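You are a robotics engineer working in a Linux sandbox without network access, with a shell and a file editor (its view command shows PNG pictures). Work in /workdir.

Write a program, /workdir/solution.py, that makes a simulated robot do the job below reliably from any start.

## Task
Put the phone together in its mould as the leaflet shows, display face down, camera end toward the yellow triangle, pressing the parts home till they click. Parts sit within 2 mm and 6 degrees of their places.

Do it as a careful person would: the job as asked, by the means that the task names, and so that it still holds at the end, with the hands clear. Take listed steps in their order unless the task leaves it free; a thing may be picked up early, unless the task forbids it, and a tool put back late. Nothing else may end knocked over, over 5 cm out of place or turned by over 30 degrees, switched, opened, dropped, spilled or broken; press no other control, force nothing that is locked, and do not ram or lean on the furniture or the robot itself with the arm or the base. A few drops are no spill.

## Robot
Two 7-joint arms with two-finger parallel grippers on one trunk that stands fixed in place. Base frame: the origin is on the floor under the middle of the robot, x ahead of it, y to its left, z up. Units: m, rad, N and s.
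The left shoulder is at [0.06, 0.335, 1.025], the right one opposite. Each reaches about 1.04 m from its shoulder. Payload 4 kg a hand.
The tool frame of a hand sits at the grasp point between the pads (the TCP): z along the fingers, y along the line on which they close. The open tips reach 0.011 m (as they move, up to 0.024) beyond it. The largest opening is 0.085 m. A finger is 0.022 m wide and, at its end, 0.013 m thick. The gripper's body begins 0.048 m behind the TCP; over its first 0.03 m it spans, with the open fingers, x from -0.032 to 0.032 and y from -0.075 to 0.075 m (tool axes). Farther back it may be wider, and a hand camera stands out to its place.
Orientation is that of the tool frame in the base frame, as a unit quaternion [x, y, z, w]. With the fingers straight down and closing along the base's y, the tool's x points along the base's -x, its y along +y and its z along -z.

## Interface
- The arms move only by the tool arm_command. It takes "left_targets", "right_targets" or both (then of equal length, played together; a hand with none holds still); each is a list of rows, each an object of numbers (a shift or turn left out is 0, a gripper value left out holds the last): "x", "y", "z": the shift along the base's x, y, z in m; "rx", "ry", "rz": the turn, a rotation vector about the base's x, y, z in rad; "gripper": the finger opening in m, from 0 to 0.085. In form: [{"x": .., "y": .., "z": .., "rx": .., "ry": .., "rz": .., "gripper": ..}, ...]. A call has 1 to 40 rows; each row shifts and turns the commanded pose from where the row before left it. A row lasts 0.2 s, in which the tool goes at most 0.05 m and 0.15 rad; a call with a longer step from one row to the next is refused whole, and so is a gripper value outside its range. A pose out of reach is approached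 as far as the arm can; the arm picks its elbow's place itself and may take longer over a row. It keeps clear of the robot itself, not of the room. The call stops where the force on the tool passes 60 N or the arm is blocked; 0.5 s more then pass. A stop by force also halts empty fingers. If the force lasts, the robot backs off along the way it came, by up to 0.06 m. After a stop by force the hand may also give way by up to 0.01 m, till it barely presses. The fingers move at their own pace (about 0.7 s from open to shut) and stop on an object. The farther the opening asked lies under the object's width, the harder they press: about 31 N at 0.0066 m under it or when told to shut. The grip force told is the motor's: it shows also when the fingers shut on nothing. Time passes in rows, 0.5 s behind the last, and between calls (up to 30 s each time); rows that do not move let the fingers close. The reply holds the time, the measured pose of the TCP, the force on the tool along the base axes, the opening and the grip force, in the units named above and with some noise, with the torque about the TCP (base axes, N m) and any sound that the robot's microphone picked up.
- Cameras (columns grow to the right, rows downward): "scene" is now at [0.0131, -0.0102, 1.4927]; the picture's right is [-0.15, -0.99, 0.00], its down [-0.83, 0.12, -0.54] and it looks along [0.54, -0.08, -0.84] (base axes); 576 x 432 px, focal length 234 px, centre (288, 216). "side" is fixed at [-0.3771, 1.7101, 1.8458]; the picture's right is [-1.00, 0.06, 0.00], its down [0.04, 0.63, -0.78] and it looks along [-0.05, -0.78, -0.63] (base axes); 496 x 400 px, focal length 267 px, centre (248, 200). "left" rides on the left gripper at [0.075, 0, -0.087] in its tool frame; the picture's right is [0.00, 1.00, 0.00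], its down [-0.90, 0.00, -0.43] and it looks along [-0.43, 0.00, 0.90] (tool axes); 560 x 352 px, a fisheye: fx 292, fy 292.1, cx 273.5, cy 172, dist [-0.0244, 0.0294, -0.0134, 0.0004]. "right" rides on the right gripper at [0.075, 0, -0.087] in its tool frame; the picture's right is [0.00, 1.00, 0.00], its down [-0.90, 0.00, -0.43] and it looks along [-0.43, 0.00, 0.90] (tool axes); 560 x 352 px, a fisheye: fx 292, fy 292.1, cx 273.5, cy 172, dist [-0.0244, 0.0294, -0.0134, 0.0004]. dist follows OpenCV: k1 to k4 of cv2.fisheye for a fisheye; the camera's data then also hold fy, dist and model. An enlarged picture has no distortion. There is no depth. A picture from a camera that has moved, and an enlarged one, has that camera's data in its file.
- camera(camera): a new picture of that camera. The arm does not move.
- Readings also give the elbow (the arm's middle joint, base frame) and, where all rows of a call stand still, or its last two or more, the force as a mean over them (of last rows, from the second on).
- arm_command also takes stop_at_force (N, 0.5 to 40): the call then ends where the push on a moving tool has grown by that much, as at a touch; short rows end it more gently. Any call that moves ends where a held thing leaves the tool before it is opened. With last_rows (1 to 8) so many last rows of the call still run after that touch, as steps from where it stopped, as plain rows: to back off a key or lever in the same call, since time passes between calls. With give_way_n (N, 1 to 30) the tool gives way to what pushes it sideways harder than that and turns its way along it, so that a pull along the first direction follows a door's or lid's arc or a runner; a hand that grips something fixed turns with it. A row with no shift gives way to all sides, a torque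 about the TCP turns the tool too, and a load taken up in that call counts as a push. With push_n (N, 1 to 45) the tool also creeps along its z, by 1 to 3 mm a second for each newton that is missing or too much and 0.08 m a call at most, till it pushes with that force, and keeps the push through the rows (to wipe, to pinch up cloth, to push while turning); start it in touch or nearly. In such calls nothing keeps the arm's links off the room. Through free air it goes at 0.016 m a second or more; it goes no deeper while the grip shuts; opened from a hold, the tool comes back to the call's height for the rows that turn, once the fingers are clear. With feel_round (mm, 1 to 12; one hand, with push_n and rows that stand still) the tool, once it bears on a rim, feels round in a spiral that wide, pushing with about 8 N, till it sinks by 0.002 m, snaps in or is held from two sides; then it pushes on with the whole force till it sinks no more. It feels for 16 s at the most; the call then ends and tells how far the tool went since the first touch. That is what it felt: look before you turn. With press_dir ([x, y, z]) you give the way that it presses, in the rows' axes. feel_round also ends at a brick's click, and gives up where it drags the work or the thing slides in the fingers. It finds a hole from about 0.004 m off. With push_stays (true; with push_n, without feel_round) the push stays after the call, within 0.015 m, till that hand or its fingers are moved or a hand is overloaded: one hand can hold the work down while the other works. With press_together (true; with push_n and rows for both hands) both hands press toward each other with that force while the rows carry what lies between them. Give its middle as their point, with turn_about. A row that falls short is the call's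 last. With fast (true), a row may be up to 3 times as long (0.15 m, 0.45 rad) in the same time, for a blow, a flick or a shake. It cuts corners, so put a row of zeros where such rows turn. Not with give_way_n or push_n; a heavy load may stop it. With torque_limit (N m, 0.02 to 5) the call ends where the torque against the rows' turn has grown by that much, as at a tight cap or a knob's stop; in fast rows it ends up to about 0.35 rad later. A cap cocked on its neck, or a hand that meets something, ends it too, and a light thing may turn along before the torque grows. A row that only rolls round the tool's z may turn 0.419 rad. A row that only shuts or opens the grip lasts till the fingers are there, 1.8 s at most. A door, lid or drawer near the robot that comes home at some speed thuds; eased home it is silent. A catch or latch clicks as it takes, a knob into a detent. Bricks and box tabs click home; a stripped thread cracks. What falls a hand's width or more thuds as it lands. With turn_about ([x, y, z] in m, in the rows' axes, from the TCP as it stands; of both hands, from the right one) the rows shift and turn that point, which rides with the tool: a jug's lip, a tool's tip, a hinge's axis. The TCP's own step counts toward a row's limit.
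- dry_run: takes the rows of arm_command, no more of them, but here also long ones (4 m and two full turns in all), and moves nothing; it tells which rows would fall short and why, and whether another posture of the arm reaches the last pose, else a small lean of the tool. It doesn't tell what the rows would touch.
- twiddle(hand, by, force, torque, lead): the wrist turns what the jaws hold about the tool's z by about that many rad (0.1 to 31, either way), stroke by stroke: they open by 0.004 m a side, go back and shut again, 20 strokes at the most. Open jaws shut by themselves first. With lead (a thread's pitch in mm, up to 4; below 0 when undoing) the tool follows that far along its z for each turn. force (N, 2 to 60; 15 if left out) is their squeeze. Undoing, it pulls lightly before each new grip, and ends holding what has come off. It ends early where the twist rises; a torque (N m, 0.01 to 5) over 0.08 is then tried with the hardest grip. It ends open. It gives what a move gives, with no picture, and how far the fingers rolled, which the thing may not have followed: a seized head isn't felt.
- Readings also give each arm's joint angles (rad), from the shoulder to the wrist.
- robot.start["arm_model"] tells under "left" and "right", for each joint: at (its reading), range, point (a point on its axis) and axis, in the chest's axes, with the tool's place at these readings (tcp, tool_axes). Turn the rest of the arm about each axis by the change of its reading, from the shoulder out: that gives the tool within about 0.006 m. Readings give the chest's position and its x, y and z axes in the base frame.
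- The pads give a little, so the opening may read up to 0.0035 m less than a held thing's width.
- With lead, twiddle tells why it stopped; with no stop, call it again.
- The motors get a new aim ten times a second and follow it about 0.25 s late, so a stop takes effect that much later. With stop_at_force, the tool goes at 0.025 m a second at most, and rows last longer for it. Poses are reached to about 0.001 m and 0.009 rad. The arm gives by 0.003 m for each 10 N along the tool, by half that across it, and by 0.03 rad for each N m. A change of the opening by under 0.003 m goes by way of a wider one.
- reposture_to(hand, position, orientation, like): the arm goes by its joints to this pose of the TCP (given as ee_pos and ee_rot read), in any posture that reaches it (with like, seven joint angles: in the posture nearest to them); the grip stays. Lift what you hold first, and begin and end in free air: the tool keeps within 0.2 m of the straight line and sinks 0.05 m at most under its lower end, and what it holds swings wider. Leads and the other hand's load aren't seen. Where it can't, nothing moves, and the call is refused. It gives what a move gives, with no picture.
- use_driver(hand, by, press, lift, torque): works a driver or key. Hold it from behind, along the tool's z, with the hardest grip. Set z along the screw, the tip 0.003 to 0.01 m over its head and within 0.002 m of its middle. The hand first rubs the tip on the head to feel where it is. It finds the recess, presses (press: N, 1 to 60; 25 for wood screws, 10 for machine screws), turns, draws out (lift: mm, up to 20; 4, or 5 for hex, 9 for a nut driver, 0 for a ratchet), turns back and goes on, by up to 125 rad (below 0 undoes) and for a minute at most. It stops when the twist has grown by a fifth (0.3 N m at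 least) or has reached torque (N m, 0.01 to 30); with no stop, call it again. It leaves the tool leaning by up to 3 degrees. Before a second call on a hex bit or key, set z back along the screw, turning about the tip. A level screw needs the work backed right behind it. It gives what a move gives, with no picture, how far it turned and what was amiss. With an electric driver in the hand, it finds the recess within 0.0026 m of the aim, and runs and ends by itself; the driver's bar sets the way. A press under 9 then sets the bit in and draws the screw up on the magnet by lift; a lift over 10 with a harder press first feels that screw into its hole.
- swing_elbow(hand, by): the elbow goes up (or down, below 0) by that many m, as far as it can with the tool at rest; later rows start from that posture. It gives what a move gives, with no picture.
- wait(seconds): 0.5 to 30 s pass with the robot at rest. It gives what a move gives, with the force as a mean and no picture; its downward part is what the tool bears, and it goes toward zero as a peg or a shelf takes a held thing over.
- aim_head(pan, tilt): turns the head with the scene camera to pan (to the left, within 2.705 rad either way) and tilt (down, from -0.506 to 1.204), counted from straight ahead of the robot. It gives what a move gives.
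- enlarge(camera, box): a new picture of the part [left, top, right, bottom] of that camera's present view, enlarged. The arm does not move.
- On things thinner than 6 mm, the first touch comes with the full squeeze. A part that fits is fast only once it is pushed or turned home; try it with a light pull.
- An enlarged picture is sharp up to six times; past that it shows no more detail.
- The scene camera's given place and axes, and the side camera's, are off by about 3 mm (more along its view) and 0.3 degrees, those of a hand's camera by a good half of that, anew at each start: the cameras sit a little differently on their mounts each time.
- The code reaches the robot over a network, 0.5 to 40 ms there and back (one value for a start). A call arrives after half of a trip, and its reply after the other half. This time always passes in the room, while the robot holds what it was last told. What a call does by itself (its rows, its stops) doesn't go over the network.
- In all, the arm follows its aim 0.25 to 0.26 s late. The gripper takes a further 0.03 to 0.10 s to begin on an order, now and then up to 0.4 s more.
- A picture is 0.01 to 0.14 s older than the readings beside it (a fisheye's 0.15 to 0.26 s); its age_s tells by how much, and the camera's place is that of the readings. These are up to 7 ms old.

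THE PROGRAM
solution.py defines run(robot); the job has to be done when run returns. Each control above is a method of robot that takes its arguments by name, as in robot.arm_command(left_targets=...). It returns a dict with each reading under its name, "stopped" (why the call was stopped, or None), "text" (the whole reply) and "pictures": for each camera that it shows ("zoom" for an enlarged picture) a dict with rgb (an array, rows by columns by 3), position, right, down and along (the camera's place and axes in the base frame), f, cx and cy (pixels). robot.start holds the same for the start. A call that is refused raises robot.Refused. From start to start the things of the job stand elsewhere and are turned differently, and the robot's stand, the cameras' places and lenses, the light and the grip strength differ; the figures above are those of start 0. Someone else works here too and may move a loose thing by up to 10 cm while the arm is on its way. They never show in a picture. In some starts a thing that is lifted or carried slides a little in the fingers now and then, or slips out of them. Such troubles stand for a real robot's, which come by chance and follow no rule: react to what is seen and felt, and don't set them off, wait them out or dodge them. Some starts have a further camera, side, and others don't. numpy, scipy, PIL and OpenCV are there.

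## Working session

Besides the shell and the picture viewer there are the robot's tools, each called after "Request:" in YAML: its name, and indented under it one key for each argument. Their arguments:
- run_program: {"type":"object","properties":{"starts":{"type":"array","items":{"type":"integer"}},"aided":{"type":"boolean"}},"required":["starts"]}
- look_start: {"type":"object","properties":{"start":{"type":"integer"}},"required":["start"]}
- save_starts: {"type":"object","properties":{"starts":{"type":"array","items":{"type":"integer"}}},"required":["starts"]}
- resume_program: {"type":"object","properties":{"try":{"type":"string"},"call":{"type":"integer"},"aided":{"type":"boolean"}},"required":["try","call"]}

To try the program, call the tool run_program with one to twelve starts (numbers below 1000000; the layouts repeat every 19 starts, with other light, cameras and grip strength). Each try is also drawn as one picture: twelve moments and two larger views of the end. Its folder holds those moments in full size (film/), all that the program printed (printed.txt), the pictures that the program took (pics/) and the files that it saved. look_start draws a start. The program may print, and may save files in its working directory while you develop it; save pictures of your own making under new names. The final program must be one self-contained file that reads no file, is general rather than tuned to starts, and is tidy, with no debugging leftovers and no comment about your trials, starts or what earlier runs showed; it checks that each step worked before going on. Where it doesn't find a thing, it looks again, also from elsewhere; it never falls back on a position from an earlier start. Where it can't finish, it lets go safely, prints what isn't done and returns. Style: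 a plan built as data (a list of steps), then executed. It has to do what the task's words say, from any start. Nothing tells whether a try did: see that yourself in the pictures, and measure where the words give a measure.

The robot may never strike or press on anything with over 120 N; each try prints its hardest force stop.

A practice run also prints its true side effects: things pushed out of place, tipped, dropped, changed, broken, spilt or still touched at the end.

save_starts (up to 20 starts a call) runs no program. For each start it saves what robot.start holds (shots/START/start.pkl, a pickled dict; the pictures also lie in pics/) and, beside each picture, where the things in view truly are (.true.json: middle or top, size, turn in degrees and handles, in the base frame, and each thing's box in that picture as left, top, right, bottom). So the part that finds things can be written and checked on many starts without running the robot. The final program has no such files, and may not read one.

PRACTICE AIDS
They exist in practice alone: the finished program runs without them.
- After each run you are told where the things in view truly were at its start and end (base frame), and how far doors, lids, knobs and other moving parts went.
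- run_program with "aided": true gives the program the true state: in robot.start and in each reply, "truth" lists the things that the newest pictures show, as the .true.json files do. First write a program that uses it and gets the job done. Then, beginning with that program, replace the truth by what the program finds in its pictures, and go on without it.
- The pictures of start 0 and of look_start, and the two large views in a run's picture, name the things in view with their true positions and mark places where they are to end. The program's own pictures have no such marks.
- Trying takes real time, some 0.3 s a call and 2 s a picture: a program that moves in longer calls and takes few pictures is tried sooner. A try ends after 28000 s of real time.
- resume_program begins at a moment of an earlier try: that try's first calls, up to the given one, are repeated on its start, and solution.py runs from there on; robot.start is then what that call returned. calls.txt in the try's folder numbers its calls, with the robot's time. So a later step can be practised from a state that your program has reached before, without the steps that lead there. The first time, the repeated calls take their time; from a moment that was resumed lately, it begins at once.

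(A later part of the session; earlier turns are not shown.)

```bash
cd /workdir && cat src/b_vision.py
```

```text
# ------------------------------------------------------------------ seeing

Fit = namedtuple("Fit", "pose support")
Edges = namedtuple("Edges", "points tangents contrast")
TONES = np.array([[1 / 3, 1 / 3, 1 / 3], [0.9, 0, -0.9], [-0.6, 1.2, -0.6]], np.float32)


def tones(rgb):
    """Brightness and two hues on a log scale, where a change of light only adds a constant."""
    return np.log(np.asarray(rgb, np.float32) + 25) @ TONES.T


def fill(canvas, pixels, value):
    corners = np.round(np.clip(pixels, -1e5, 1e5) * 16).astype(np.int32)
    cv2.fillConvexPoly(canvas, cv2.convexHull(corners), value, cv2.LINE_8, 4)


def at_height(points, z):
    return np.column_stack([points, np.full(len(points), z)])


def paint(shape, project, size):
    """Draw a shape seen from above, layer by layer. Gives a picture of face numbers and the faces' tones."""
    faces = np.zeros(size, np.int32)
    levels = sorted({z for p in shape for z in (p.low, p.high)})
    for low, high in zip(levels, levels[1:]):
        layer = [(k, p, project(at_height(p.outline, high))) for k, p in enumerate(shape) if p.low <= low < p.high]
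        for k, p, top in layer:
            fill(faces, np.vstack([project(at_height(p.outline, low)), top]), 2 * k + 1)
        for k, p, top in layer:
            if p.high == high:
                fill(faces, top, 2 * k + 2)
    colours = [(0, 0, 0)] + [np.multiply(p.colour, shading) for p in shape for shading in (0.6, 1)]
    return faces, tones(colours)


class View:
    """An enlarged picture with the pose of its camera, and the pixels that the fingers hide."""

    def __init__(self, picture, camera, tool=None):
        self.image = tones(picture["rgb"])
        self.f, self.centre = picture["f"], np.array([picture["cx"], picture["cy"]])
        self.camera, self.tool = camera, tool
        self.hidden = np.zeros(self.image.shape[:2], np.uint8)
        self.cache = {}

    def pixels(self, seen):
        return self.f * seen[..., :2] / np.maximum(seen[..., 2:], 1) + self.centre

    def project(self, points, frame=np.eye(4)):
        return self.pixels(carry(inverse(self.camera) @ frame, points))

    def scale(self, frame):
        """Pixels to the millimetre at a frame's origin."""
        return self.f / max(carry(inverse(self.camera), frame[:3, 3])[2], 1)

    def hide(self, points, frame):
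        fill(self.hidden, self.project(points, frame), 1)

    def read(self, layer, pixels, blend=cv2.INTER_LINEAR, outside=0):
        grid = pixels.reshape(len(pixels), -1, 2).astype(np.float32)
        values = cv2.remap(layer, grid, None, blend, borderMode=cv2.BORDER_CONSTANT, borderValue=(outside,) * 4)
        return values.reshape(pixels.shape[:-1] + layer.shape[2:])

    def shows(self, pixels):
        return self.read(self.hidden, pixels, cv2.INTER_NEAREST, outside=1) == 0

    def steps(self, pixels, normals, contrast, blur):
        """How strong an edge of the expected direction and contrast is at these pixels (last axis: edge)."""
        blur = round(max(float(blur), 1.0), 1)
        if blur not in self.cache:
            soft = cv2.GaussianBlur(self.image, (0, 0), blur) * (blur * 2.5 / 8)
            self.cache[blur] = [cv2.Sobel(soft, cv2.CV_32F, *order) for order in ((1, 0), (0, 1))]
        du, dv = (self.read(layer, pixels) for layer in self.cache[blur])
        nu, nv = normals[:, :1].astype(np.float32), normals[:, 1:].astype(np.float32)
        across, along = du * nu + dv * nv, dv * nu - du * nv
        signed = np.einsum("...k,...k->...", across, contrast.astype(np.float32))
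        strength = np.where(contrast.any(1), signed, 0.6 * np.linalg.norm(across, axis=-1))
        return strength - 0.4 * np.linalg.norm(along, axis=-1)


def edge_pixels(view, edges, seen):
    """Where edges fall in a picture when their shape stands at `seen` in the camera's frame, and their normals."""
    pixels = view.pixels(carry(seen, edges.points))
    run = view.pixels(carry(seen, edges.points + 0.1 * edges.tangents)) - pixels
    run /= np.maximum(np.linalg.norm(run, axis=1, keepdims=True), 1e-9)
    return pixels, run[:, ::-1] * (-1, 1)


def visible_edges(view, shape, frame, around=()):
    """Sample the edges of a shape that the view should show. `around` hides some and backs others."""
    spacing = np.clip(radius_of(shape) / 30, 0.45, 1.6)
    scene = list(shape) + list(around)
    faces, colours = paint(scene, lambda points: view.project(points, frame), view.hidden.shape)
    samples = []
    for k, prism in enumerate(shape):
        sides = np.roll(prism.outline, -1, 0) - prism.outline
        lengths = np.hypot(*sides.T)
        ends, count = np.cumsum(lengths), max(int(lengths.sum() / spacing), 8) * prism.sharp
        for run in (np.arange(count) + 0.5) * ends[-1] / max(count, 1):
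            n = np.searchsorted(ends, run)
            point = prism.outline[n] + sides[n] * (1 + (run - ends[n]) / lengths[n])
            samples += [(*point, z, *sides[n] / lengths[n], 0, k, z == prism.high) for z in (prism.low, prism.high)]
    samples = np.array(samples)
    edges, owner, top = Edges(samples[:, :3], samples[:, 3:6], None), samples[:, 6], samples[:, 7] > 0
    pixels, normals = edge_pixels(view, edges, inverse(view.camera) @ frame)
    inner, outer = (view.read(faces.astype(np.float32), pixels + side * normals, cv2.INTER_NEAREST).astype(int)
                    for side in (-2, 2))
    owned = np.where(top, inner == 2 * owner + 2, (inner == 2 * owner + 1) | (inner == 2 * owner + 2))
    eye = carry(inverse(frame), view.camera[:3, 3]) - edges.points
    facing = np.cross(eye, edges.tangents)[:, 2] > 0
    step = colours[outer] - colours[inner]
    size = np.linalg.norm(step, axis=1)
    known = np.array([False] + [p.colour != MIRROR for p in scene for _ in range(2)])
    known = known[inner] & known[outer]
    keep = (owned & (top | facing) & ((outer == 0) | (size > 0.25) | (top & ~known)) & (outer != inner)
            & view.shows(pixels - 4 * normals) & view.shows(pixels + 4 * normals))
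    contrast = step / np.maximum(size, 1e-6)[:, None] * known[:, None]
    return Edges(edges.points[keep], edges.tangents[keep], contrast[keep])


def shaken(frame, vector, radius):
    """Move a frame in its own axes; turns are given as the travel at that radius."""
    return frame @ rigid(vector[:3], np.divide(vector[3:], radius))


def sweep(views, shape, frame, spans, around=(), grain=0.4):
    """Try all poses within `spans` (three shifts, three turns) of a frame for the one whose edges show best."""
    edges = [visible_edges(view, shape, frame, around) for view in views]
    thinning = 1 + sum(len(e.points) for e in edges) // 240
    seeing = [(view, Edges(*(column[::thinning] for column in e))) for view, e in zip(views, edges) if len(e.points) >= 12]
    grids = [np.linspace(-span, span, 1 + 2 * int(np.ceil(span / step - 0.01))) for span, step in zip(spans, np.repeat((grain, 1.75 * grain), 3))]
    shifts, radius = np.array(list(itertools.product(*grids[:3]))), radius_of(shape)
    best, toll = (-np.inf, frame), 1.2 / grain / max(sum(len(sample.points) for _, sample in seeing), 12)
    for turn in itertools.product(*grids[3:]):
        scores = -toll * (np.linalg.norm(shifts, axis=1) + np.linalg.norm(turn))
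        for view, sample in seeing:
            start = inverse(view.camera) @ frame
            seen = shaken(start, (0, 0, 0, *turn), radius)
            pixels = view.pixels(carry(seen, sample.points) + (shifts @ start[:3, :3].T)[:, None])
            steps = view.steps(pixels, edge_pixels(view, sample, seen)[1], sample.contrast, 0.75 * grain * view.scale(frame))
            scores = scores + np.tanh(steps / 0.3).clip(-0.3).mean(1) / len(seeing)
        if scores.max() > best[0]:
            best = (scores.max(), shaken(frame, (*shifts[scores.argmax()], *turn), radius))
    return best[1]


def match_edges(view, edges, seen, reach):
    """For each edge sample, the pixel of the best edge within reach, its normal and how far to trust it."""
    scale = view.f / seen[2, 3]
    pixels, normals = edge_pixels(view, edges, seen)
    span = max(reach * scale, 2.0)
    ladder = np.linspace(-span, span, 21)
    steps = view.steps(pixels + ladder[:, None, None] * normals, normals, edges.contrast, 0.12 * scale)
    middle = steps[1:-1]
    peaks = np.where((middle >= steps[:-2]) & (middle > steps[2:]), middle, 0)
    rung = (np.tanh(peaks / 0.6) * (1 - 0.5 * (ladder[1:-1, None] / span) ** 2)).argmax(0)
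    column = np.arange(len(pixels))
    before, peak, after = (steps[rung + k, column] for k in range(3))
    fraction = np.clip(0.5 * (before - after) / np.minimum(before - 2 * peak + after, -1e-6), -0.5, 0.5)
    offset = ladder[rung + 1] + fraction * (ladder[1] - ladder[0])
    trust = np.clip((peaks[rung, column] - 0.04) / 0.2, 0, 1) * np.where(edges.contrast.any(1), 1, 0.6)
    return pixels + offset[:, None] * normals, normals / scale, trust


def align(views, edges, seen_at, slack, reaches=(1.0, 0.7, 0.5, 0.4)):
    """Find the numbers for which seen_at(numbers), a shape's pose in each camera, lays its edges on the pictures'.

    `slack` is how far each number is expected to lie from zero. Gives them and the share of edges that agree.
    """
    numbers, slack = np.zeros(len(slack)), np.maximum(slack, 1e-4)
    if sum(len(e.points) for e in edges) < 12:
        return numbers, 0.0
    pairs = [k for k, e in enumerate(edges) if len(e.points)]
    for reach in reaches:
        seen = seen_at(numbers)
        matches = [match_edges(views[k], edges[k], seen[k], reach) for k in pairs]
        trust = np.concatenate([match[2] for match in matches])

        def misses(values):
            frames = seen_at(values)
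            return np.concatenate([((views[k].pixels(carry(frames[k], edges[k].points)) - found) * normals).sum(1)
                                   for k, (found, normals, _) in zip(pairs, matches)])

        now = misses(numbers)
        slopes = np.column_stack([(misses(numbers + nudge) - now) / 1e-3 for nudge in 1e-3 * np.eye(len(numbers))])
        change = np.zeros(len(numbers))
        for _ in range(5):
            weights = trust / (1 + ((now + slopes @ change) / (0.35 * reach)) ** 2) / 0.35 ** 2
            change = np.linalg.solve(slopes.T * weights @ slopes + np.diag(slack ** -2.0),
                                     -slopes.T @ (weights * now) - numbers / slack ** 2)
        numbers = numbers + change
    agree = (np.abs(misses(numbers)) < 0.3) & (trust > 0.15)
    return numbers, agree.mean()


def refine(views, shape, frame, slack, around=()):
    """Fit a shape's pose to one view or more, starting within a millimetre of it."""
    radius = radius_of(shape)
    edges = [visible_edges(view, shape, frame, around) for view in views]
    to_cameras = [inverse(view.camera) for view in views]
    numbers, support = align(views, edges, lambda v: [c @ shaken(frame, v, radius) for c in to_cameras], slack)
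    return Fit(shaken(frame, numbers, radius), support)


def candidates(view, shape, centre, span, yaws, ground=MAT, count=1):
    """Search a level square round `centre` for a shape on a plain ground. Gives (score, pose), best first."""
    radius, top = radius_of(shape), height_of(shape)
    pitch = max(np.sqrt(radius) / 4.5, 1 / view.scale(pose(*centre)))
    rim = int(round(np.clip(radius / 3, 3, 6) / pitch))
    half = int(np.ceil((radius + top) / pitch)) + rim + 1
    ticks = np.arange(-int(span / pitch) - half, int(span / pitch) + half + 1) * pitch
    plane = np.stack(np.broadcast_arrays(ticks[None] + centre[0], ticks[:, None] + centre[1], centre[2] + top), -1)
    pixels = view.project(plane)
    soft = cv2.GaussianBlur(view.image, (0, 0), 0.5 * pitch * view.scale(pose(*centre)))
    emphasis = np.array([0.7, 1, 1], np.float32)
    shown = view.shows(pixels)
    image = np.where(shown[..., None], view.read(soft, pixels), tones(ground)) * emphasis
    power = (image ** 2).sum(-1)
    sight = np.add(centre, (0, 0, top)) - view.camera[:3, 3]
    best = np.full((len(ticks) - 2 * half,) * 2, -np.inf)
    best_yaw = np.zeros(best.shape)
    for yaw in yaws:
        def project(points):
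            turned = carry(pose(yaw=yaw), points)
            return (turned[:, :2] + (top - turned[:, 2:]) * sight[:2] / sight[2]) * (2 / pitch) + 2 * half + 0.5

        faces, colours = paint(shape, project, (4 * half + 2,) * 2)
        colours[0] = tones(ground)
        template = cv2.GaussianBlur(cv2.resize(colours[faces], None, fx=0.5, fy=0.5, interpolation=cv2.INTER_AREA),
                                    (0, 0), 0.6) * emphasis
        mask = cv2.dilate((faces[::2, ::2] > 0).astype(np.float32), cv2.getStructuringElement(cv2.MORPH_ELLIPSE, (2 * rim + 1,) * 2))
        mask /= mask.sum()
        template -= np.tensordot(mask, template, 2)
        variance = (mask * (template ** 2).sum(-1)).sum()
        means = [cv2.matchTemplate(np.ascontiguousarray(image[..., k]), mask, cv2.TM_CCORR) for k in range(3)]
        spread = cv2.matchTemplate(power, mask, cv2.TM_CCORR) - sum(mean ** 2 for mean in means)
        score = 2 * cv2.matchTemplate(image, template * mask[..., None], cv2.TM_CCORR) / (variance + spread.clip(0))
        best_yaw[score > best] = yaw
        best = np.maximum(best, score)
    found = []
    for _ in range(count):
        row, column = np.unravel_index(best.argmax(), best.shape)
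        found.append((float(best[row, column]), pose(*plane[row + half, column + half, :2], centre[2], best_yaw[row, column])))
        cv2.circle(best, (int(column), int(row)), int(radius / pitch), -np.inf, -1)
    return found


def yaw_range(shape, middle, span):
    step = min(2.2 / radius_of(shape), np.radians(12))
    return middle + np.linspace(-span, span, 1 + 2 * int(np.ceil(span / step)))
```

```bash
cd /workdir && cat src/c_arm.py
```

```text
# ------------------------------------------------------------------ the hands

DOWNWARD = np.array([[0, -1, 0, 0], [-1, 0, 0, 0], [0, 0, -1, 0], [0, 0, 0, 1.0]])
MOUNT = pose(75, 0, -87.3) @ rigid(turn=(0, -0.4447, 0)) @ pose(yaw=np.pi / 2)
POSTURE = np.array([0.3, 0.56, -0.8, 1.48, 0.4, 1.3, 2.5])
PAD_WIDTH, PAD_DEPTH = 22, 8
LEANS = sorted(np.arange(-50, 51) / 100, key=abs)


class Trouble(Exception):
    """A step did not work and may be tried again."""


def tip_reach(opening):
    """How far the fingertips stand beyond the tool's origin."""
    return np.sqrt(56.2 ** 2 - (opening / 2 - 6) ** 2) - 31.8


def upright(frame, opening):
    """The tool's pose for which the fingertips, closing along a frame's x, stand on its origin."""
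    return frame @ pose(z=tip_reach(opening)) @ DOWNWARD


def raised(frame, height):
    return pose(z=height) @ frame


def camera_pose(picture):
    frame = pose(*np.multiply(picture["position"], 1000))
    frame[:3, :3] = Rotation.from_matrix(np.column_stack([picture[k] for k in ("right", "down", "along")])).as_matrix()
    return frame


def as_row(shift=(0, 0, 0), turn=(0, 0, 0), opening=None):
    row = dict(zip(("x", "y", "z", "rx", "ry", "rz"), map(float, (*np.divide(shift, 1000), *turn))))
    return row if opening is None else {**row, "gripper": float(np.clip(opening, 0, 85)) / 1000}


class Hand:
    """One arm with its gripper and camera."""

    def __init__(self, robot, name):
        self.robot, self.name, self.side = robot, name, 1 if name == "left" else -1
        self.readings, self.lens = robot.start, robot.start["pictures"][name]
        self.mount, self.clicks, self.pops = MOUNT, 0, 0
        model = robot.start["arm_model"][name]
        shoulder, elbow, wrist, tcp = np.array(model["point"][1::2] + [model["tcp"]]) * 1000
        self.shoulder = shoulder + np.multiply(robot.start["chest position"], 1000)
        self.span = np.linalg.norm(elbow - shoulder) + np.linalg.norm(wrist - elbow) - 6
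        self.wrist = (0, 0, -np.linalg.norm(tcp - wrist))

    def reading(self, key):
        return np.array(self.readings[f"{self.name}_{key}"], float)

    @property
    def tool(self):
        frame = pose(*self.reading("ee_pos") * 1000)
        frame[:3, :3] = Rotation.from_quat(self.reading("ee_rot")).as_matrix()
        return frame

    @property
    def opening(self):
        return float(self.reading("grip_width")) * 1000

    @property
    def push(self):
        return self.reading("ft_force")[2]

    @property
    def rubs(self):
        return np.hypot(*self.reading("ft_force")[:2]) > 3.5

    @property
    def tips(self):
        return carry(self.tool, (0, 0, tip_reach(self.opening)))

    def heading(self, tool):
        """A tool's turn about the vertical, counted within the range of this wrist."""
        middle = self.side * np.radians(95)
        return middle + wrap(np.arctan2(-tool[0, 1], tool[1, 1]) - middle)

    def reaches(self, tool):
        return np.linalg.norm(carry(tool, self.wrist) - self.shoulder) < self.span

    def reachable(self, tool, pivot):
        """Lean a pose about a point till the arm reaches it."""
        axis = np.cross((0, 0, 1), pivot - self.shoulder)
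        for lean in LEANS:
            leaning = rigid(pivot, lean * axis / np.linalg.norm(axis)) @ pose(*-pivot) @ tool
            if self.reaches(leaning):
                return leaning
        raise Trouble("the arm does not reach there")

    def note(self, readings):
        """Keep a reply and count the catches heard taking or letting go."""
        self.readings = readings
        heard = " ".join(line for line in readings["text"].splitlines() if line.startswith("heard"))
        self.clicks += heard.count("snap") + heard.count("click")
        self.pops += heard.count("pop")

    def send(self, rows, **options):
        """Play rows. Gives whether they ran to their end."""
        try:
            self.note(self.robot.arm_command(**{self.name + "_targets": rows}, **options))
        except self.robot.Refused as refusal:
            raise Trouble(f"a move was refused: {refusal}") from refusal
        stopped = self.readings["stopped"]
        if stopped and "left the tool" in stopped:
            raise Trouble("it slipped out of the fingers")
        return not stopped

    def rest(self):
        self.note(self.robot.wait(seconds=0.5))

    def grip(self, opening):
        self.send([as_row(opening=opening)])

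    def rows_to(self, target, stride, opening=None):
        tool = self.tool
        shift, swing = target[:3, 3] - tool[:3, 3], self.heading(target) - self.heading(tool)
        lean = turn_of(target @ inverse(pose(yaw=swing) @ tool))
        count = int(min(40, np.ceil(max(np.linalg.norm(shift) / stride, (abs(swing) + np.linalg.norm(lean)) / 0.14, 1))))
        return [as_row(shift / count, carry(pose(yaw=swing * (k + 0.5) / count - swing), lean / count) + (0, 0, swing / count),
                       opening) for k in range(count)]

    def move(self, target, opening=None, stride=45):
        if abs(self.heading(target) - self.heading(self.tool)) > 4:
            self.move(self.tool @ pose(yaw=np.sign(self.heading(self.tool) - self.heading(target)) * 2))
        if not self.send(self.rows_to(target, stride, opening)):
            raise Trouble("the arm was stopped on its way")

    def feel(self, target, stride, force=4):
        """Move slowly till the target or a touch. Gives whether it got there."""
        return self.send(self.rows_to(target, stride), stop_at_force=force)

    def travel(self, target, level, opening=None, stride=45):
        """Rise till the tips are at `level`, cross over and come down on the target."""
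        if self.tips[2] < level - 3:
            self.move(raised(self.tool, level - self.tips[2]), stride=10)
        short = max(level - carry(target, (0, 0, tip_reach(0)))[2], 0)
        self.move(raised(target, short), opening, stride)
        if np.linalg.norm(self.tool[:3, 3] - raised(target, short)[:3, 3]) > 12:
            raise Trouble("the arm does not reach there")
        if short > 3:
            self.feel(target, 4)

    def aim(self, point, heading, lean, distance, level):
        """Go where the camera looks at a point, leaning that far from the vertical."""
        camera = pose(*point, heading) @ DOWNWARD @ rigid(turn=(0, -lean, 0)) @ pose(z=-distance, yaw=np.pi / 2)
        self.travel(self.reachable(camera @ inverse(MOUNT), point), level, 85)

    def miss(self, target):
        """The shift and the turn that would bring the fingertips to a target."""
        point = (0, 0, tip_reach(self.opening))
        return carry(target, point) - carry(self.tool, point), turn_of(target @ inverse(self.tool))

    def settle(self, target, within, twist):
        """The arm ignores tiny steps, so hop and come down anew till it lands on the target.

        Gives how far above the target something held it up, or 0.
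        """
        clicks = self.clicks
        for attempt in range(30):
            shift, turn = self.miss(target)
            ease, gain, blocked = 1 + attempt / 20, max(1 / (attempt + 1.3), 0.25), self.push > 2.5
            lined_up = np.abs(shift[:2]).max() < within * ease and abs(turn[2]) < twist * ease
            if self.clicks > clicks or self.rubs or lined_up and (blocked or abs(shift[2]) < 0.35 * ease):
                break
            rock = 0.012 * self.tool[:3, 0]
            self.send([as_row((*gain * shift[:2], 1.6 + (0.4 if blocked else gain * shift[2])), gain * turn + rock),
                       as_row((0, 0, -1.6), -rock), as_row()])
        return max(-shift[2], 0) * blocked

    def bear(self, force, depth, step):
        """Push straight down, holding the line, till that force or that depth. A click spares the rest of the force."""
        line, clicks = self.tool, self.clicks
        while self.push < (force if self.clicks == clicks else 3.5) and self.miss(line)[0][2] < depth:
            shift, turn = self.miss(line)
            self.send([as_row((*0.6 * shift[:2], -step), 0.3 * turn), as_row(), as_row()])

    def drag(self, shift):
        """Go sideways without a hop, by that shift at least."""
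        start, length = self.tips, np.linalg.norm(shift)
        for _ in range(int(length) + 3):
            left = length - (self.tips - start) @ shift / length
            if left > 0.15:
                self.send([as_row(shift / length * np.clip(left, 0.7, 1.5)), as_row(), as_row()])

    def look(self, points):
        """An enlarged picture that takes in these points."""
        self.rest()
        tool = self.tool
        seen = carry(inverse(tool @ self.mount), points)
        off = np.hypot(seen[:, 0], seen[:, 1])[:, None] + 1e-9
        pixels = self.lens["f"] * np.arctan2(off, seen[:, 2:]) * seen[:, :2] / off + (self.lens["cx"], self.lens["cy"])
        size = np.array(self.lens["rgb"].shape[1::-1])
        half = int(np.clip(np.ptp(pixels, axis=0).max() / 2 + 4, 47, size.min() / 2 - 1))
        middle = np.clip((pixels.min(0) + pixels.max(0)) / 2, half, size - half).astype(int)
        reply = self.robot.enlarge(camera=self.name, box=[int(v) for v in (*(middle - half), *(middle + half))])
        view = View(reply["pictures"]["zoom"], tool @ self.mount, tool)
        for sign, (half_width, near, far, back) in itertools.product((-1, 1), ((11, 0, 8, 0), (12, 0, 18, 8), (20, 14, 60, 16))):
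            view.hide(list(itertools.product((-half_width, half_width), sign * (self.opening / 2 + np.array([near, far])),
                                             tip_reach(self.opening) - np.array([back, back + 42]))), tool)
        return view

    def park(self):
        self.travel(upright(pose(410, 410 * self.side, 980, -np.pi / 2), 0), min(self.tips[2] + 80, 980))

    def unwind(self):
        """Take the posture from which the wrist can turn toward the middle."""
        if self.reading("joint angles")[6] < 0:
            self.move(raised(self.tool, 80))
            self.readings = self.robot.reposture_to(
                hand=self.name, position=(self.tool[:3, 3] / 1000).tolist(), orientation=[0, 1, 0, 0],
                like=(POSTURE * (self.side, 1, 1, 1, 1, 1, 1)).tolist())
```

```bash
cd /workdir && sed -n 1,380p src/d_job.py
```

```text
# ------------------------------------------------------------------ the plan

# A grip or a press names a place on the part (x, y) and whether the fingers close along its x or its y.
# A grip adds the height of the fingertips over the part's underside and the width between the pads.
# A part that clicks rests on its catch, that much over its seat, till it is pressed with up to that force.
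Grip = namedtuple("Grip", "along x y tip width")
Press = namedtuple("Press", "along x y")
Step = namedtuple("Step", "part host seat symmetry grip catch force press")

PLAN = [
    Step("display", "mould", (0, 0, 0), 1, Grip("x", 0, 0, -2, 60), 0, 6, Press("x", 0, 0)),
    Step("middle frame", "display", (0, 0, 2.5), 1, Grip("x", 0, 0, -2, 60), 1.2, 14, Press("x", 0, -7)),
    Step("selfie camera", "middle frame", (14.5, 56, 3.5), 4, Grip("x", 0, 0, 0.2, 10), 0, 7, Press("x", 0, 0)),
    Step("earpiece", "middle frame", (0, 56, 3.5), 2, Grip("y", -3, 0, 0.6, 10), 0, 7, Press("y", -3, 0)),
    Step("main board", "middle frame", (0, 36.75, 3.5), 1, Grip("x", 0, -1, -2.4, 54), 1.2, 9, Press("y", 2, 0)),
    Step("wide camera", "main board", (-4.9, 38.9, 4.8), 4, Grip("x", 0, 0, -0.3, 9.8), 1.2, 7, Press("y", 0, 0)),
    Step("main camera", "main board", (-18.8, 38.9, 4.6), 4, Grip("y", -3.2, 0, 0.2, 12.8), 1.2, 7, Press("y", -3, 0)),
    Step("board cover", "main board", (15.1, 40.2, 5.8), 1, Grip("y", 0.5, 0, -1.2, 16.4), 1.2, 7, Press("y", 0.5, 0)),
    Step("vibration motor", "middle frame", (22.3, -44, 3.5), 0, Grip("x", 0, 0, 0.4, 9.2), 0, 7, Press("x", 0, 0)),
    Step("charging board", "middle frame", (7.2, -50.1, 3.9), 1, Grip("x", 0, -10.5, 0.9, 8.8), 1.2, 9, Press("x", 0, -5)),
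    Step("loudspeaker", "middle frame", (-12.2, -50.1, 3.9), 1, Grip("y", 0, 0, 1, 21.4), 1.2, 9, Press("y", 0, 0)),
    Step("port cover", "charging board", (7.2, -54.4, 4.8), 2, Grip("y", 1.5, 0, 0.5, 13), 1.2, 9, Press("x", 0, 0)),
    Step("battery", "middle frame", (0, -7.4, 3.9), 1, Grip("x", 0, 0, 0.8, 44), 1.2, 10, Press("x", -5, 0)),
    Step("link cable", "middle frame", (9.85, -7.5, 5.8), 1, Grip("x", 0, 0, -0.8, 11), 1.2, 9, Press("x", 0, 0)),
    Step("back", "middle frame", (0, 0, 3.5), 1, Grip("x", 0, 0, 2, 60), 1.2, 25, Press("x", 0, 0)),
    Step("lens cover", "back", (-12.35, 38.9, 10.4), 1, Grip("y", 0, 0, -1.2, 18), 1.2, 9, Press("y", 0, 0)),
]
SEATS = {"mould": (0, 0, 0), **{step.part: step.seat for step in PLAN}}

BENCH = 758      # rough height of the mould's bed, to aim the first looks
STAND = -5       # the parts' stands, over the bed
LEVELS = (STAND, -10, -13, -18)      # these, the mould's plate, the mats and the table
GROUNDS = (MAT, WOOD, METAL, FLOOR, TEAL)
TRIES = 7        # for each part
ROUNDS = 5       # of pressing and centring in each try
CLEAR = 24       # the fingertips cross the bench this high over the bed
SQUEEZE = 4      # the fingers are sent this far inside a part's width
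GIVE = 0.02      # how far the pads sink into what they touch, for each newton


# ------------------------------------------------------------------ the work


def highest(shape, footprint):
    """The top of what a shape has under a convex footprint."""
    footprint = cv2.convexHull(np.float32(footprint[:, :2]))
    return max((p.high for p in shape if cv2.intersectConvexConvex(np.float32(p.outline), footprint)[0] > 0.05), default=-np.inf)


def better(plain, other, margin):
    """The plainer of two fits, unless the other is clearly better."""
    return other if other.support > plain.support + margin else plain


def locate(view, shape, guess, span, turn, ground=MAT):
    """Find a level shape near a guess in one view. Gives how well its colours match, and the fit of its edges."""
    score, frame = candidates(view, shape, guess[:3, 3], span, yaw_range(shape, yaw_of(guess), turn), ground)[0]
    frame = sweep([view], shape, frame, (1.6, 1.6, 0, 0, 0, 1.4))
    return score, refine([view], shape, frame, (2, 2, 0, 0, 0, 2))


def likeliest(shape, overviews, span, yaw, turn, grounds, count):
    """The places in the overviews that look most like a shape, as (hand, pose, colour of the ground)."""
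    found = sorted(((score, hand, frame, ground) for hand, point, view in overviews for ground in grounds
                    for score, frame in candidates(view, shape, point, span, yaw_range(shape, yaw, turn), ground, count)),
                   key=lambda entry: -entry[0])
    places = []
    for score, hand, frame, ground in found:
        if score > 0.3 and all(np.linalg.norm(frame[:2, 3] - other[:2, 3]) > 12 for _, other, _ in places):
            places.append((hand, frame, ground))
    return places[:count]


def triangulate(views, frames, shape):
    """Lift or lower the poses that two views found on one level till they meet. Gives the pose and the gap left."""
    tops = [carry(frame, (0, 0, height_of(shape) / 2)) for frame in frames]
    slopes = [(top - view.camera[:3, 3]) / (top - view.camera[:3, 3])[2] for top, view in zip(tops, views)]
    apart = slopes[0] - slopes[1]
    lift = (tops[1] - tops[0])[:2] @ apart[:2] / (apart @ apart)
    return pose(*slopes[1] * lift) @ frames[1], np.linalg.norm((tops[1] - tops[0] - lift * apart)[:2])


class Work:
    """What is known of the bench, and the things that the hands do on it."""

    def __init__(self, robot):
        self.robot = robot
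        self.hands = [Hand(robot, "left"), Hand(robot, "right")]
        self.hand = self.hands[0]
        self.moulds, self.overviews, self.grains = {}, {}, {}
        self.built, self.play = ["mould"], {"mould": np.eye(4)}
        self.last_seen = self.held = None

    @property
    def mould(self):
        return self.moulds[self.hand.name]

    @property
    def level(self):
        return self.mould[2, 3] + CLEAR

    def use(self, hand):
        if hand is not self.hand:
            self.hand.park()
            self.hand = hand

    def scene(self, origin=(0, 0, 0), without=None):
        """The mould with what is built so far, counted from a place in it."""
        return [p for name in self.built if name != without for p in moved(SHAPES[name], *np.subtract(SEATS[name], origin))]

    def seat_of(self, step):
        """Where a part belongs, given how the part that takes it lies."""
        return self.mould @ self.play[step.host] @ pose(*step.seat)

    def fingers_at(self, place, z, opening, frame, *later):
        """The tool's pose at a place on a part, leaning as far as it must to reach the part there and later."""
        turn = self.hand.side * np.pi / 2 * (place.along == "y")
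        for lean in LEANS:
            grasp = upright(pose(place.x, place.y, z, turn) @ rigid(turn=(lean, 0, 0)), opening)
            if all(self.hand.reaches(where @ grasp) for where in (frame, *later)):
                return frame @ grasp
        raise Trouble("the arm does not reach there")

    def beside(self, tool, frame, side):
        """A second viewpoint on a part: on that side of the first, unless the other is easier to reach."""
        sides = [tool @ pose(-45, 55 * sign, -20) for sign in (side, -side)]
        if not self.hand.reaches(sides[0]):
            sides.sort(key=lambda other: np.linalg.norm(other[:3, 3] - self.hand.shoulder))
        return self.hand.reachable(sides[0], frame[:3, 3])

    # finding the mould

    def prepare(self):
        for hand in self.hands:
            hand.park()
            hand.unwind()
        for guess in self.mould_guesses():
            try:
                for hand in self.hands:
                    self.use(hand)
                    guess = self.moulds[hand.name] = self.measure_mould(guess)
                    self.survey_board()
                return
            except Trouble as trouble:
                print("mould:", trouble)
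        raise Trouble("the mould was not found")

    def mould_guesses(self):
        shape = SHAPES["mould"]
        for pan in (0, 0.4, -0.4):
            self.robot.aim_head(pan=pan, tilt=0.94)
            rows, columns = self.robot.start["pictures"]["scene"]["rgb"].shape[:2]
            box = [int(size * share) for share in (0.34, 0.66) for size in (columns, rows)]
            picture = self.robot.enlarge(camera="scene", box=box)["pictures"]["zoom"]
            view = View(picture, camera_pose(picture))
            middle = view.camera[:3, 3] + view.camera[:3, 2] * (BENCH - view.camera[2, 3]) / view.camera[2, 2]
            for _, guess in candidates(view, shape, middle, 260, yaw_range(shape, -np.pi / 2, 0.7), WOOD, 2):
                yield guess

    def measure_mould(self, guess):
        """Touch the bed for its height, then fit the mould and the camera's seat on the hand to several views."""
        hand, shape, views, fits = self.hand, SHAPES["mould"], [], []
        for heading, lean, y, distance in ((0, 0.45, 0, 215), (0, 0.8, 10, 215), (0, 0.55, 50, 150), (1, 0.55, 50, 150), (1, 0.75, -30, 215),
                                           (1, 0.3, 0, 260), (1.6, 0.55, 0, 180)):
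            hand.aim(carry(guess, (0, y, 0)), yaw_of(guess) + heading * hand.side * np.pi / 2, lean, distance, guess[2, 3] + 30)
            views.append(hand.look(carry(guess, outline(-40, 40, -75, 95) @ np.eye(2, 3))))
            if not fits:
                guess = self.touch_bed(locate(views[0], shape, guess, 30, 0.12, WOOD)[1])
            fits.append(locate(views[-1], shape, guess, 15, 0.06, WOOD)[1])
            guess = fits[0].pose
        corners, mount = bounds(shape) * 0.6, MOUNT

        def apply(numbers):
            return shaken(mount, numbers[:6], 150), shaken(guess, (*numbers[6:8], 0, 0, 0, numbers[8]), 70)

        def seen_at(numbers):
            seat, mould = apply(numbers)
            return [inverse(view.tool @ seat) @ mould for view in views]

        def misses(numbers):
            return np.concatenate([(view.pixels(carry(seen, corners)) - view.project(corners, fit.pose)).ravel() * fit.support
                                   for view, fit, seen in zip(views, fits, seen_at(numbers))] + [numbers[:6]])

        mount, guess = apply(least_squares(misses, np.zeros(9), loss="soft_l1", f_scale=2).x)
        for reaches in ((2, 1.5, 1), (1, 0.7, 0.5, 0.4)):
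            for view in views:
                view.camera = view.tool @ mount
            numbers, support = align(views, [visible_edges(view, shape, guess) for view in views], seen_at,
                                     (1.5, 1.5, 1.5, 0.6, 0.6, 0.6, 5, 5, 5), reaches)
            mount, guess = apply(numbers)
        if support < 0.55:
            raise Trouble("its edges do not fit the pictures")
        hand.mount = mount
        return guess

    def touch_bed(self, fit):
        if fit.support < 0.35:
            raise Trouble("it is not where it seemed to be")
        hand = self.hand
        hand.travel(upright(raised(fit.pose, 20), 0), fit.pose[2, 3] + 30, 0)
        if hand.feel(upright(raised(fit.pose, -12), 0), 1, 3):
            raise Trouble("its bed was not felt")
        heights = []
        for force in (4, 6, 8):
            hand.bear(force, 3, 1.1)
            hand.rest()
            heights.append(hand.tips[2] + GIVE * hand.push)
        return raised(fit.pose, np.mean(heights) - fit.pose[2, 3])

    # finding a part

    def survey(self, points):
        """Overviews of the bench round these points."""
        overviews = []
        for point in points:
            self.hand.aim(point, yaw_of(self.mould), 0.45, 270, self.level + 40)
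            overviews.append((self.hand, point, self.hand.look(point + outline(-105, 105, -105, 105) @ np.eye(2, 3))))
        return overviews

    def beside_mould(self, *places):
        """Points on the hand's own side of the mould."""
        return [carry(self.mould, (-out * self.hand.side, y, STAND)) for out, y in places]

    def survey_board(self):
        self.overviews[self.hand.name] = self.survey(self.beside_mould((145, -45), (145, 85)))
        return self.overviews[self.hand.name]

    def guesses(self, step):
        """Where a part may lie, as (hand, pose, colour of the ground): first where it was, then ever farther."""
        shape, yaw = SHAPES[step.part], yaw_of(self.mould)
        if self.last_seen is None:
            yield from likeliest(shape, sum(self.overviews.values(), []), 110, yaw, 0.25, [MAT], 1)
        if self.last_seen is not None:
            near = self.survey([np.append(self.last_seen[:2, 3], self.mould[2, 3] + STAND)])
            yield from likeliest(shape, near, 45, yaw_of(self.last_seen), 0.5, GROUNDS, 2)
            yield from likeliest(shape, near, 110, yaw, np.pi / (step.symmetry or 100), GROUNDS, 2)
        for hand in sorted(self.hands, key=lambda other: other is not self.hand):
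            self.use(hand)
            around = self.survey_board() + self.survey(self.beside_mould((0, 0), (60, 150), (60, -120), (270, 20)))
            yield from likeliest(shape, around, 110, yaw, np.pi / (step.symmetry or 100), GROUNDS, 3)

    def sight(self, step, guess, ground):
        """Look at a part from the side and from just above it. Gives the views and the level pose that they agree on."""
        hand, shape, grip = self.hand, SHAPES[step.part], step.grip
        views, frames, opening = [], [], grip.width + 12
        level = max(self.level, guess[2, 3] + 26)
        for aside in (True, False):
            above = self.fingers_at(grip, level - guess[2, 3], opening, guess)
            inward = 1 if carry(inverse(above), self.mould[:3, 3])[1] > 0 else -1
            hand.travel(self.beside(above, guess, inward) if aside else above, level, opening)
            views.append(hand.look(carry(guess, bounds(shape) + np.sign(bounds(shape)) * (14, 14, 0))))
            score, fit = locate(views[-1], shape, guess, 18, 0.15, ground)
            if score < 0.35:
                raise Trouble("it is not where it was seen")
            guess = fit.pose
            frames.append(guess)
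        return views, *triangulate(views, frames, shape)

    def inspect(self, step, guess, ground):
        """Measure how a part lies."""
        shape = SHAPES[step.part]
        views, frame, gap = self.sight(step, guess, ground)
        if 4 < abs(frame[2, 3] - guess[2, 3]) < 30 and gap < 6:
            views, frame, gap = self.sight(step, frame, ground)
        if gap > 6 or not -22 < frame[2, 3] - self.mould[2, 3] < 25:
            raise Trouble("the views of it do not agree")
        fit = refine(views, shape, frame, (2, 2, 2, 0, 0, 2))
        if fit.support < 0.62 or self.last_seen is not None:
            lean = min(0.5 * radius_of(shape), 10)
            frame = sweep(views, shape, frame, (3, 3, 3, lean, lean, 1.75 * bool(step.symmetry)), grain=1)
            frame = sweep(views, shape, frame, (0.8, 0.8, 0.8, 1.4, 1.4, 0.7 * bool(step.symmetry)))
            fit = better(fit, refine(views, shape, frame, (1, 1, 1, 1, 1, bool(step.symmetry))), 0.05)
        if fit.support < 0.5:
            raise Trouble("its edges do not fit the pictures")
        rise = min(np.add(LEVELS, self.mould[2, 3] - fit.pose[2, 3]), key=abs)
        if abs(rise) < 1.5 and tilt_of(fit.pose) * radius_of(shape) < 1:
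            ray = carry(fit.pose, (0, 0, height_of(shape))) - views[1].camera[:3, 3]
            fit = refine(views[1:], shape, pose(*ray * rise / ray[2]) @ levelled(fit.pose), (2, 2, 0, 0, 0, 2))
        return self.oriented(step, fit.pose)

    def oriented(self, step, frame):
        """Of the poses in which a part looks the same, take the one most in line with the kit."""
        grain = self.grains.setdefault(self.hand.name, yaw_of(frame))
        turn = yaw_of(frame) - grain
        return frame @ pose(yaw=(wrap(turn, 2 * np.pi / step.symmetry) if step.symmetry else 0) - turn)

    def find(self, step):
        for hand, guess, ground in self.guesses(step):
            self.use(hand)
            try:
                self.last_seen = self.inspect(step, self.oriented(step, guess), ground)
                return self.last_seen
            except Trouble as trouble:
                print(f"{step.part}: {trouble}")
                self.last_seen = guess if self.last_seen is None else self.last_seen
        raise Trouble(f"the {step.part} was not found")

    # moving a part

    def pick(self, step, frame):
        """Take a part and lift it."""
        hand, grip = self.hand, step.grip
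        target = self.fingers_at(grip, grip.tip, grip.width, frame, self.seat_of(step))
        target = raised(target, max(self.headroom(target, grip.width, grip.width + 5), 0))
        hand.move(raised(target, max(self.level - frame[2, 3], 20) - grip.tip), grip.width + 5)
        hand.feel(raised(target, 1), 4)
        for attempt in range(3):
            if hand.settle(target, 0.4, 0.012) > max(1.6 - grip.tip, 0.8):
                raise Trouble("the fingers met something on the way down")
            before = hand.tool
            hand.grip(grip.width - SQUEEZE)
            if abs(hand.tool[2, 3] - before[2, 3]) < 0.45 or hand.push > 2.5 or attempt == 2:
                break
            hand.grip(grip.width + 5)
        askew = turn_of(inverse(target) @ hand.tool)[2]
        held = inverse(hand.tool) @ frame @ pose(grip.x, grip.y, 0, -askew) @ pose(-grip.x, -grip.y)
        if abs(hand.opening - grip.width) > 1.4:
            hand.grip(hand.opening + 5)
            raise Trouble("the fingers did not close on it")
        held[1, 3] -= carry(held, (grip.x * (grip.along == "y"), grip.y * (grip.along == "x"), 0))[1]
        self.held = held
        hand.move(raised(hand.tool, 4), stride=2)
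        hand.move(raised(hand.tool, self.level - hand.tips[2]), stride=8)
        self.in_hand(step)

    def let_go(self):
        """After trouble: set a part that is still held down where it was taken, and lift the hand clear."""
        hand, held, self.held = self.hand, self.held, None
        if held is not None:
            try:
                hand.rest()
                if hand.reading("finger_force") > 4 and hand.opening > 3:
                    hand.travel(raised(self.last_seen, 1) @ inverse(held), self.level, stride=25)
                    hand.grip(hand.opening + 4)
            except Trouble as trouble:
                print(trouble)
            self.last_seen = hand.tool @ held
        hand.move(raised(hand.tool, max(self.level - hand.tips[2], 5)), stride=8)

    def in_hand(self, step, around=()):
        """Measure how the held part sits between the fingers. Gives the view."""
        hand, shape = self.hand, SHAPES[step.part]
        view = hand.look(carry(hand.tool @ self.held, bounds(shape) + np.sign(bounds(shape)) * (16, 16, 0)))
        axes, frame = [0, 1, 2, 3, 4, 5] if step.grip.along == "x" else [1, 0, 2, 4, 3, 5], view.tool @ self.held
        slack = np.take((0.4, 0.4, 0.03, 0.03, 0.3, 0.002 * radius_of(shape)), axes)
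        fit = refine([view], shape, frame, slack, around)
        slid = sweep([view], shape, frame, np.take((0.4, 8, 0, 0, 0.7, 0), axes), around)
        if not np.allclose(slid, frame):
            fit = better(fit, refine([view], shape, slid, slack, around), 0.1)
        if fit.support > 0.45:
            self.held = inverse(view.tool) @ fit.pose
        elif hand.reading("finger_force") < 4:
            raise Trouble("it is not between the fingers")
        return view

    def register(self, step, view, frame):
        """Measure where a part's host lies in a view, leaving out the pixels that the part covers."""
        shape, seat, hidden = SHAPES[step.part], SEATS[step.host], view.hidden.copy()
        view.hide(bounds(shape) + np.sign(bounds(shape)) * (0.3, 0.3, 0), frame)
        around, start = self.scene(seat, step.host), self.mould @ self.play[step.host] @ pose(*seat)
        fit = refine([view], SHAPES[step.host], sweep([view], SHAPES[step.host], start, (1.2, 1.2, 0, 0, 0, 0), around),
                     (0.5, 0.5, 0, 0, 0, 0.3), around)
        view.hidden = hidden
        play = inverse(self.mould) @ fit.pose @ inverse(pose(*seat))
        if fit.support > 0.45 and np.abs(carry(play, seat) - seat).max() < 2.3:
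            self.play[step.host] = play

    def unrolled(self, step):
        """The held part's pose, were it not rolled between the pads; it falls level as they open."""
        across = np.eye(3)["xy".index(step.grip.along)]
        rolled = self.held[:3, :3] @ across
        return self.held @ rigid(turn=np.cross(across, self.held[2, :3]) * -rolled[2])

    def headroom(self, tool, width, opening):
        """How far a tool has to rise for its pads, at any gap from width to opening, to clear what is built."""
        pads = [outline(-PAD_WIDTH / 2 - 0.3, PAD_WIDTH / 2 + 0.3, *sorted(sign * np.array([width / 2 - 0.4, opening / 2 + PAD_DEPTH])))
                for sign in (-1, 1)]
        soles = [carry(inverse(self.mould) @ tool, at_height(pad, tip_reach(width))) for pad in pads]
        return max(highest(self.scene(), sole) + 0.5 - sole[:, 2].min() for sole in soles)
```

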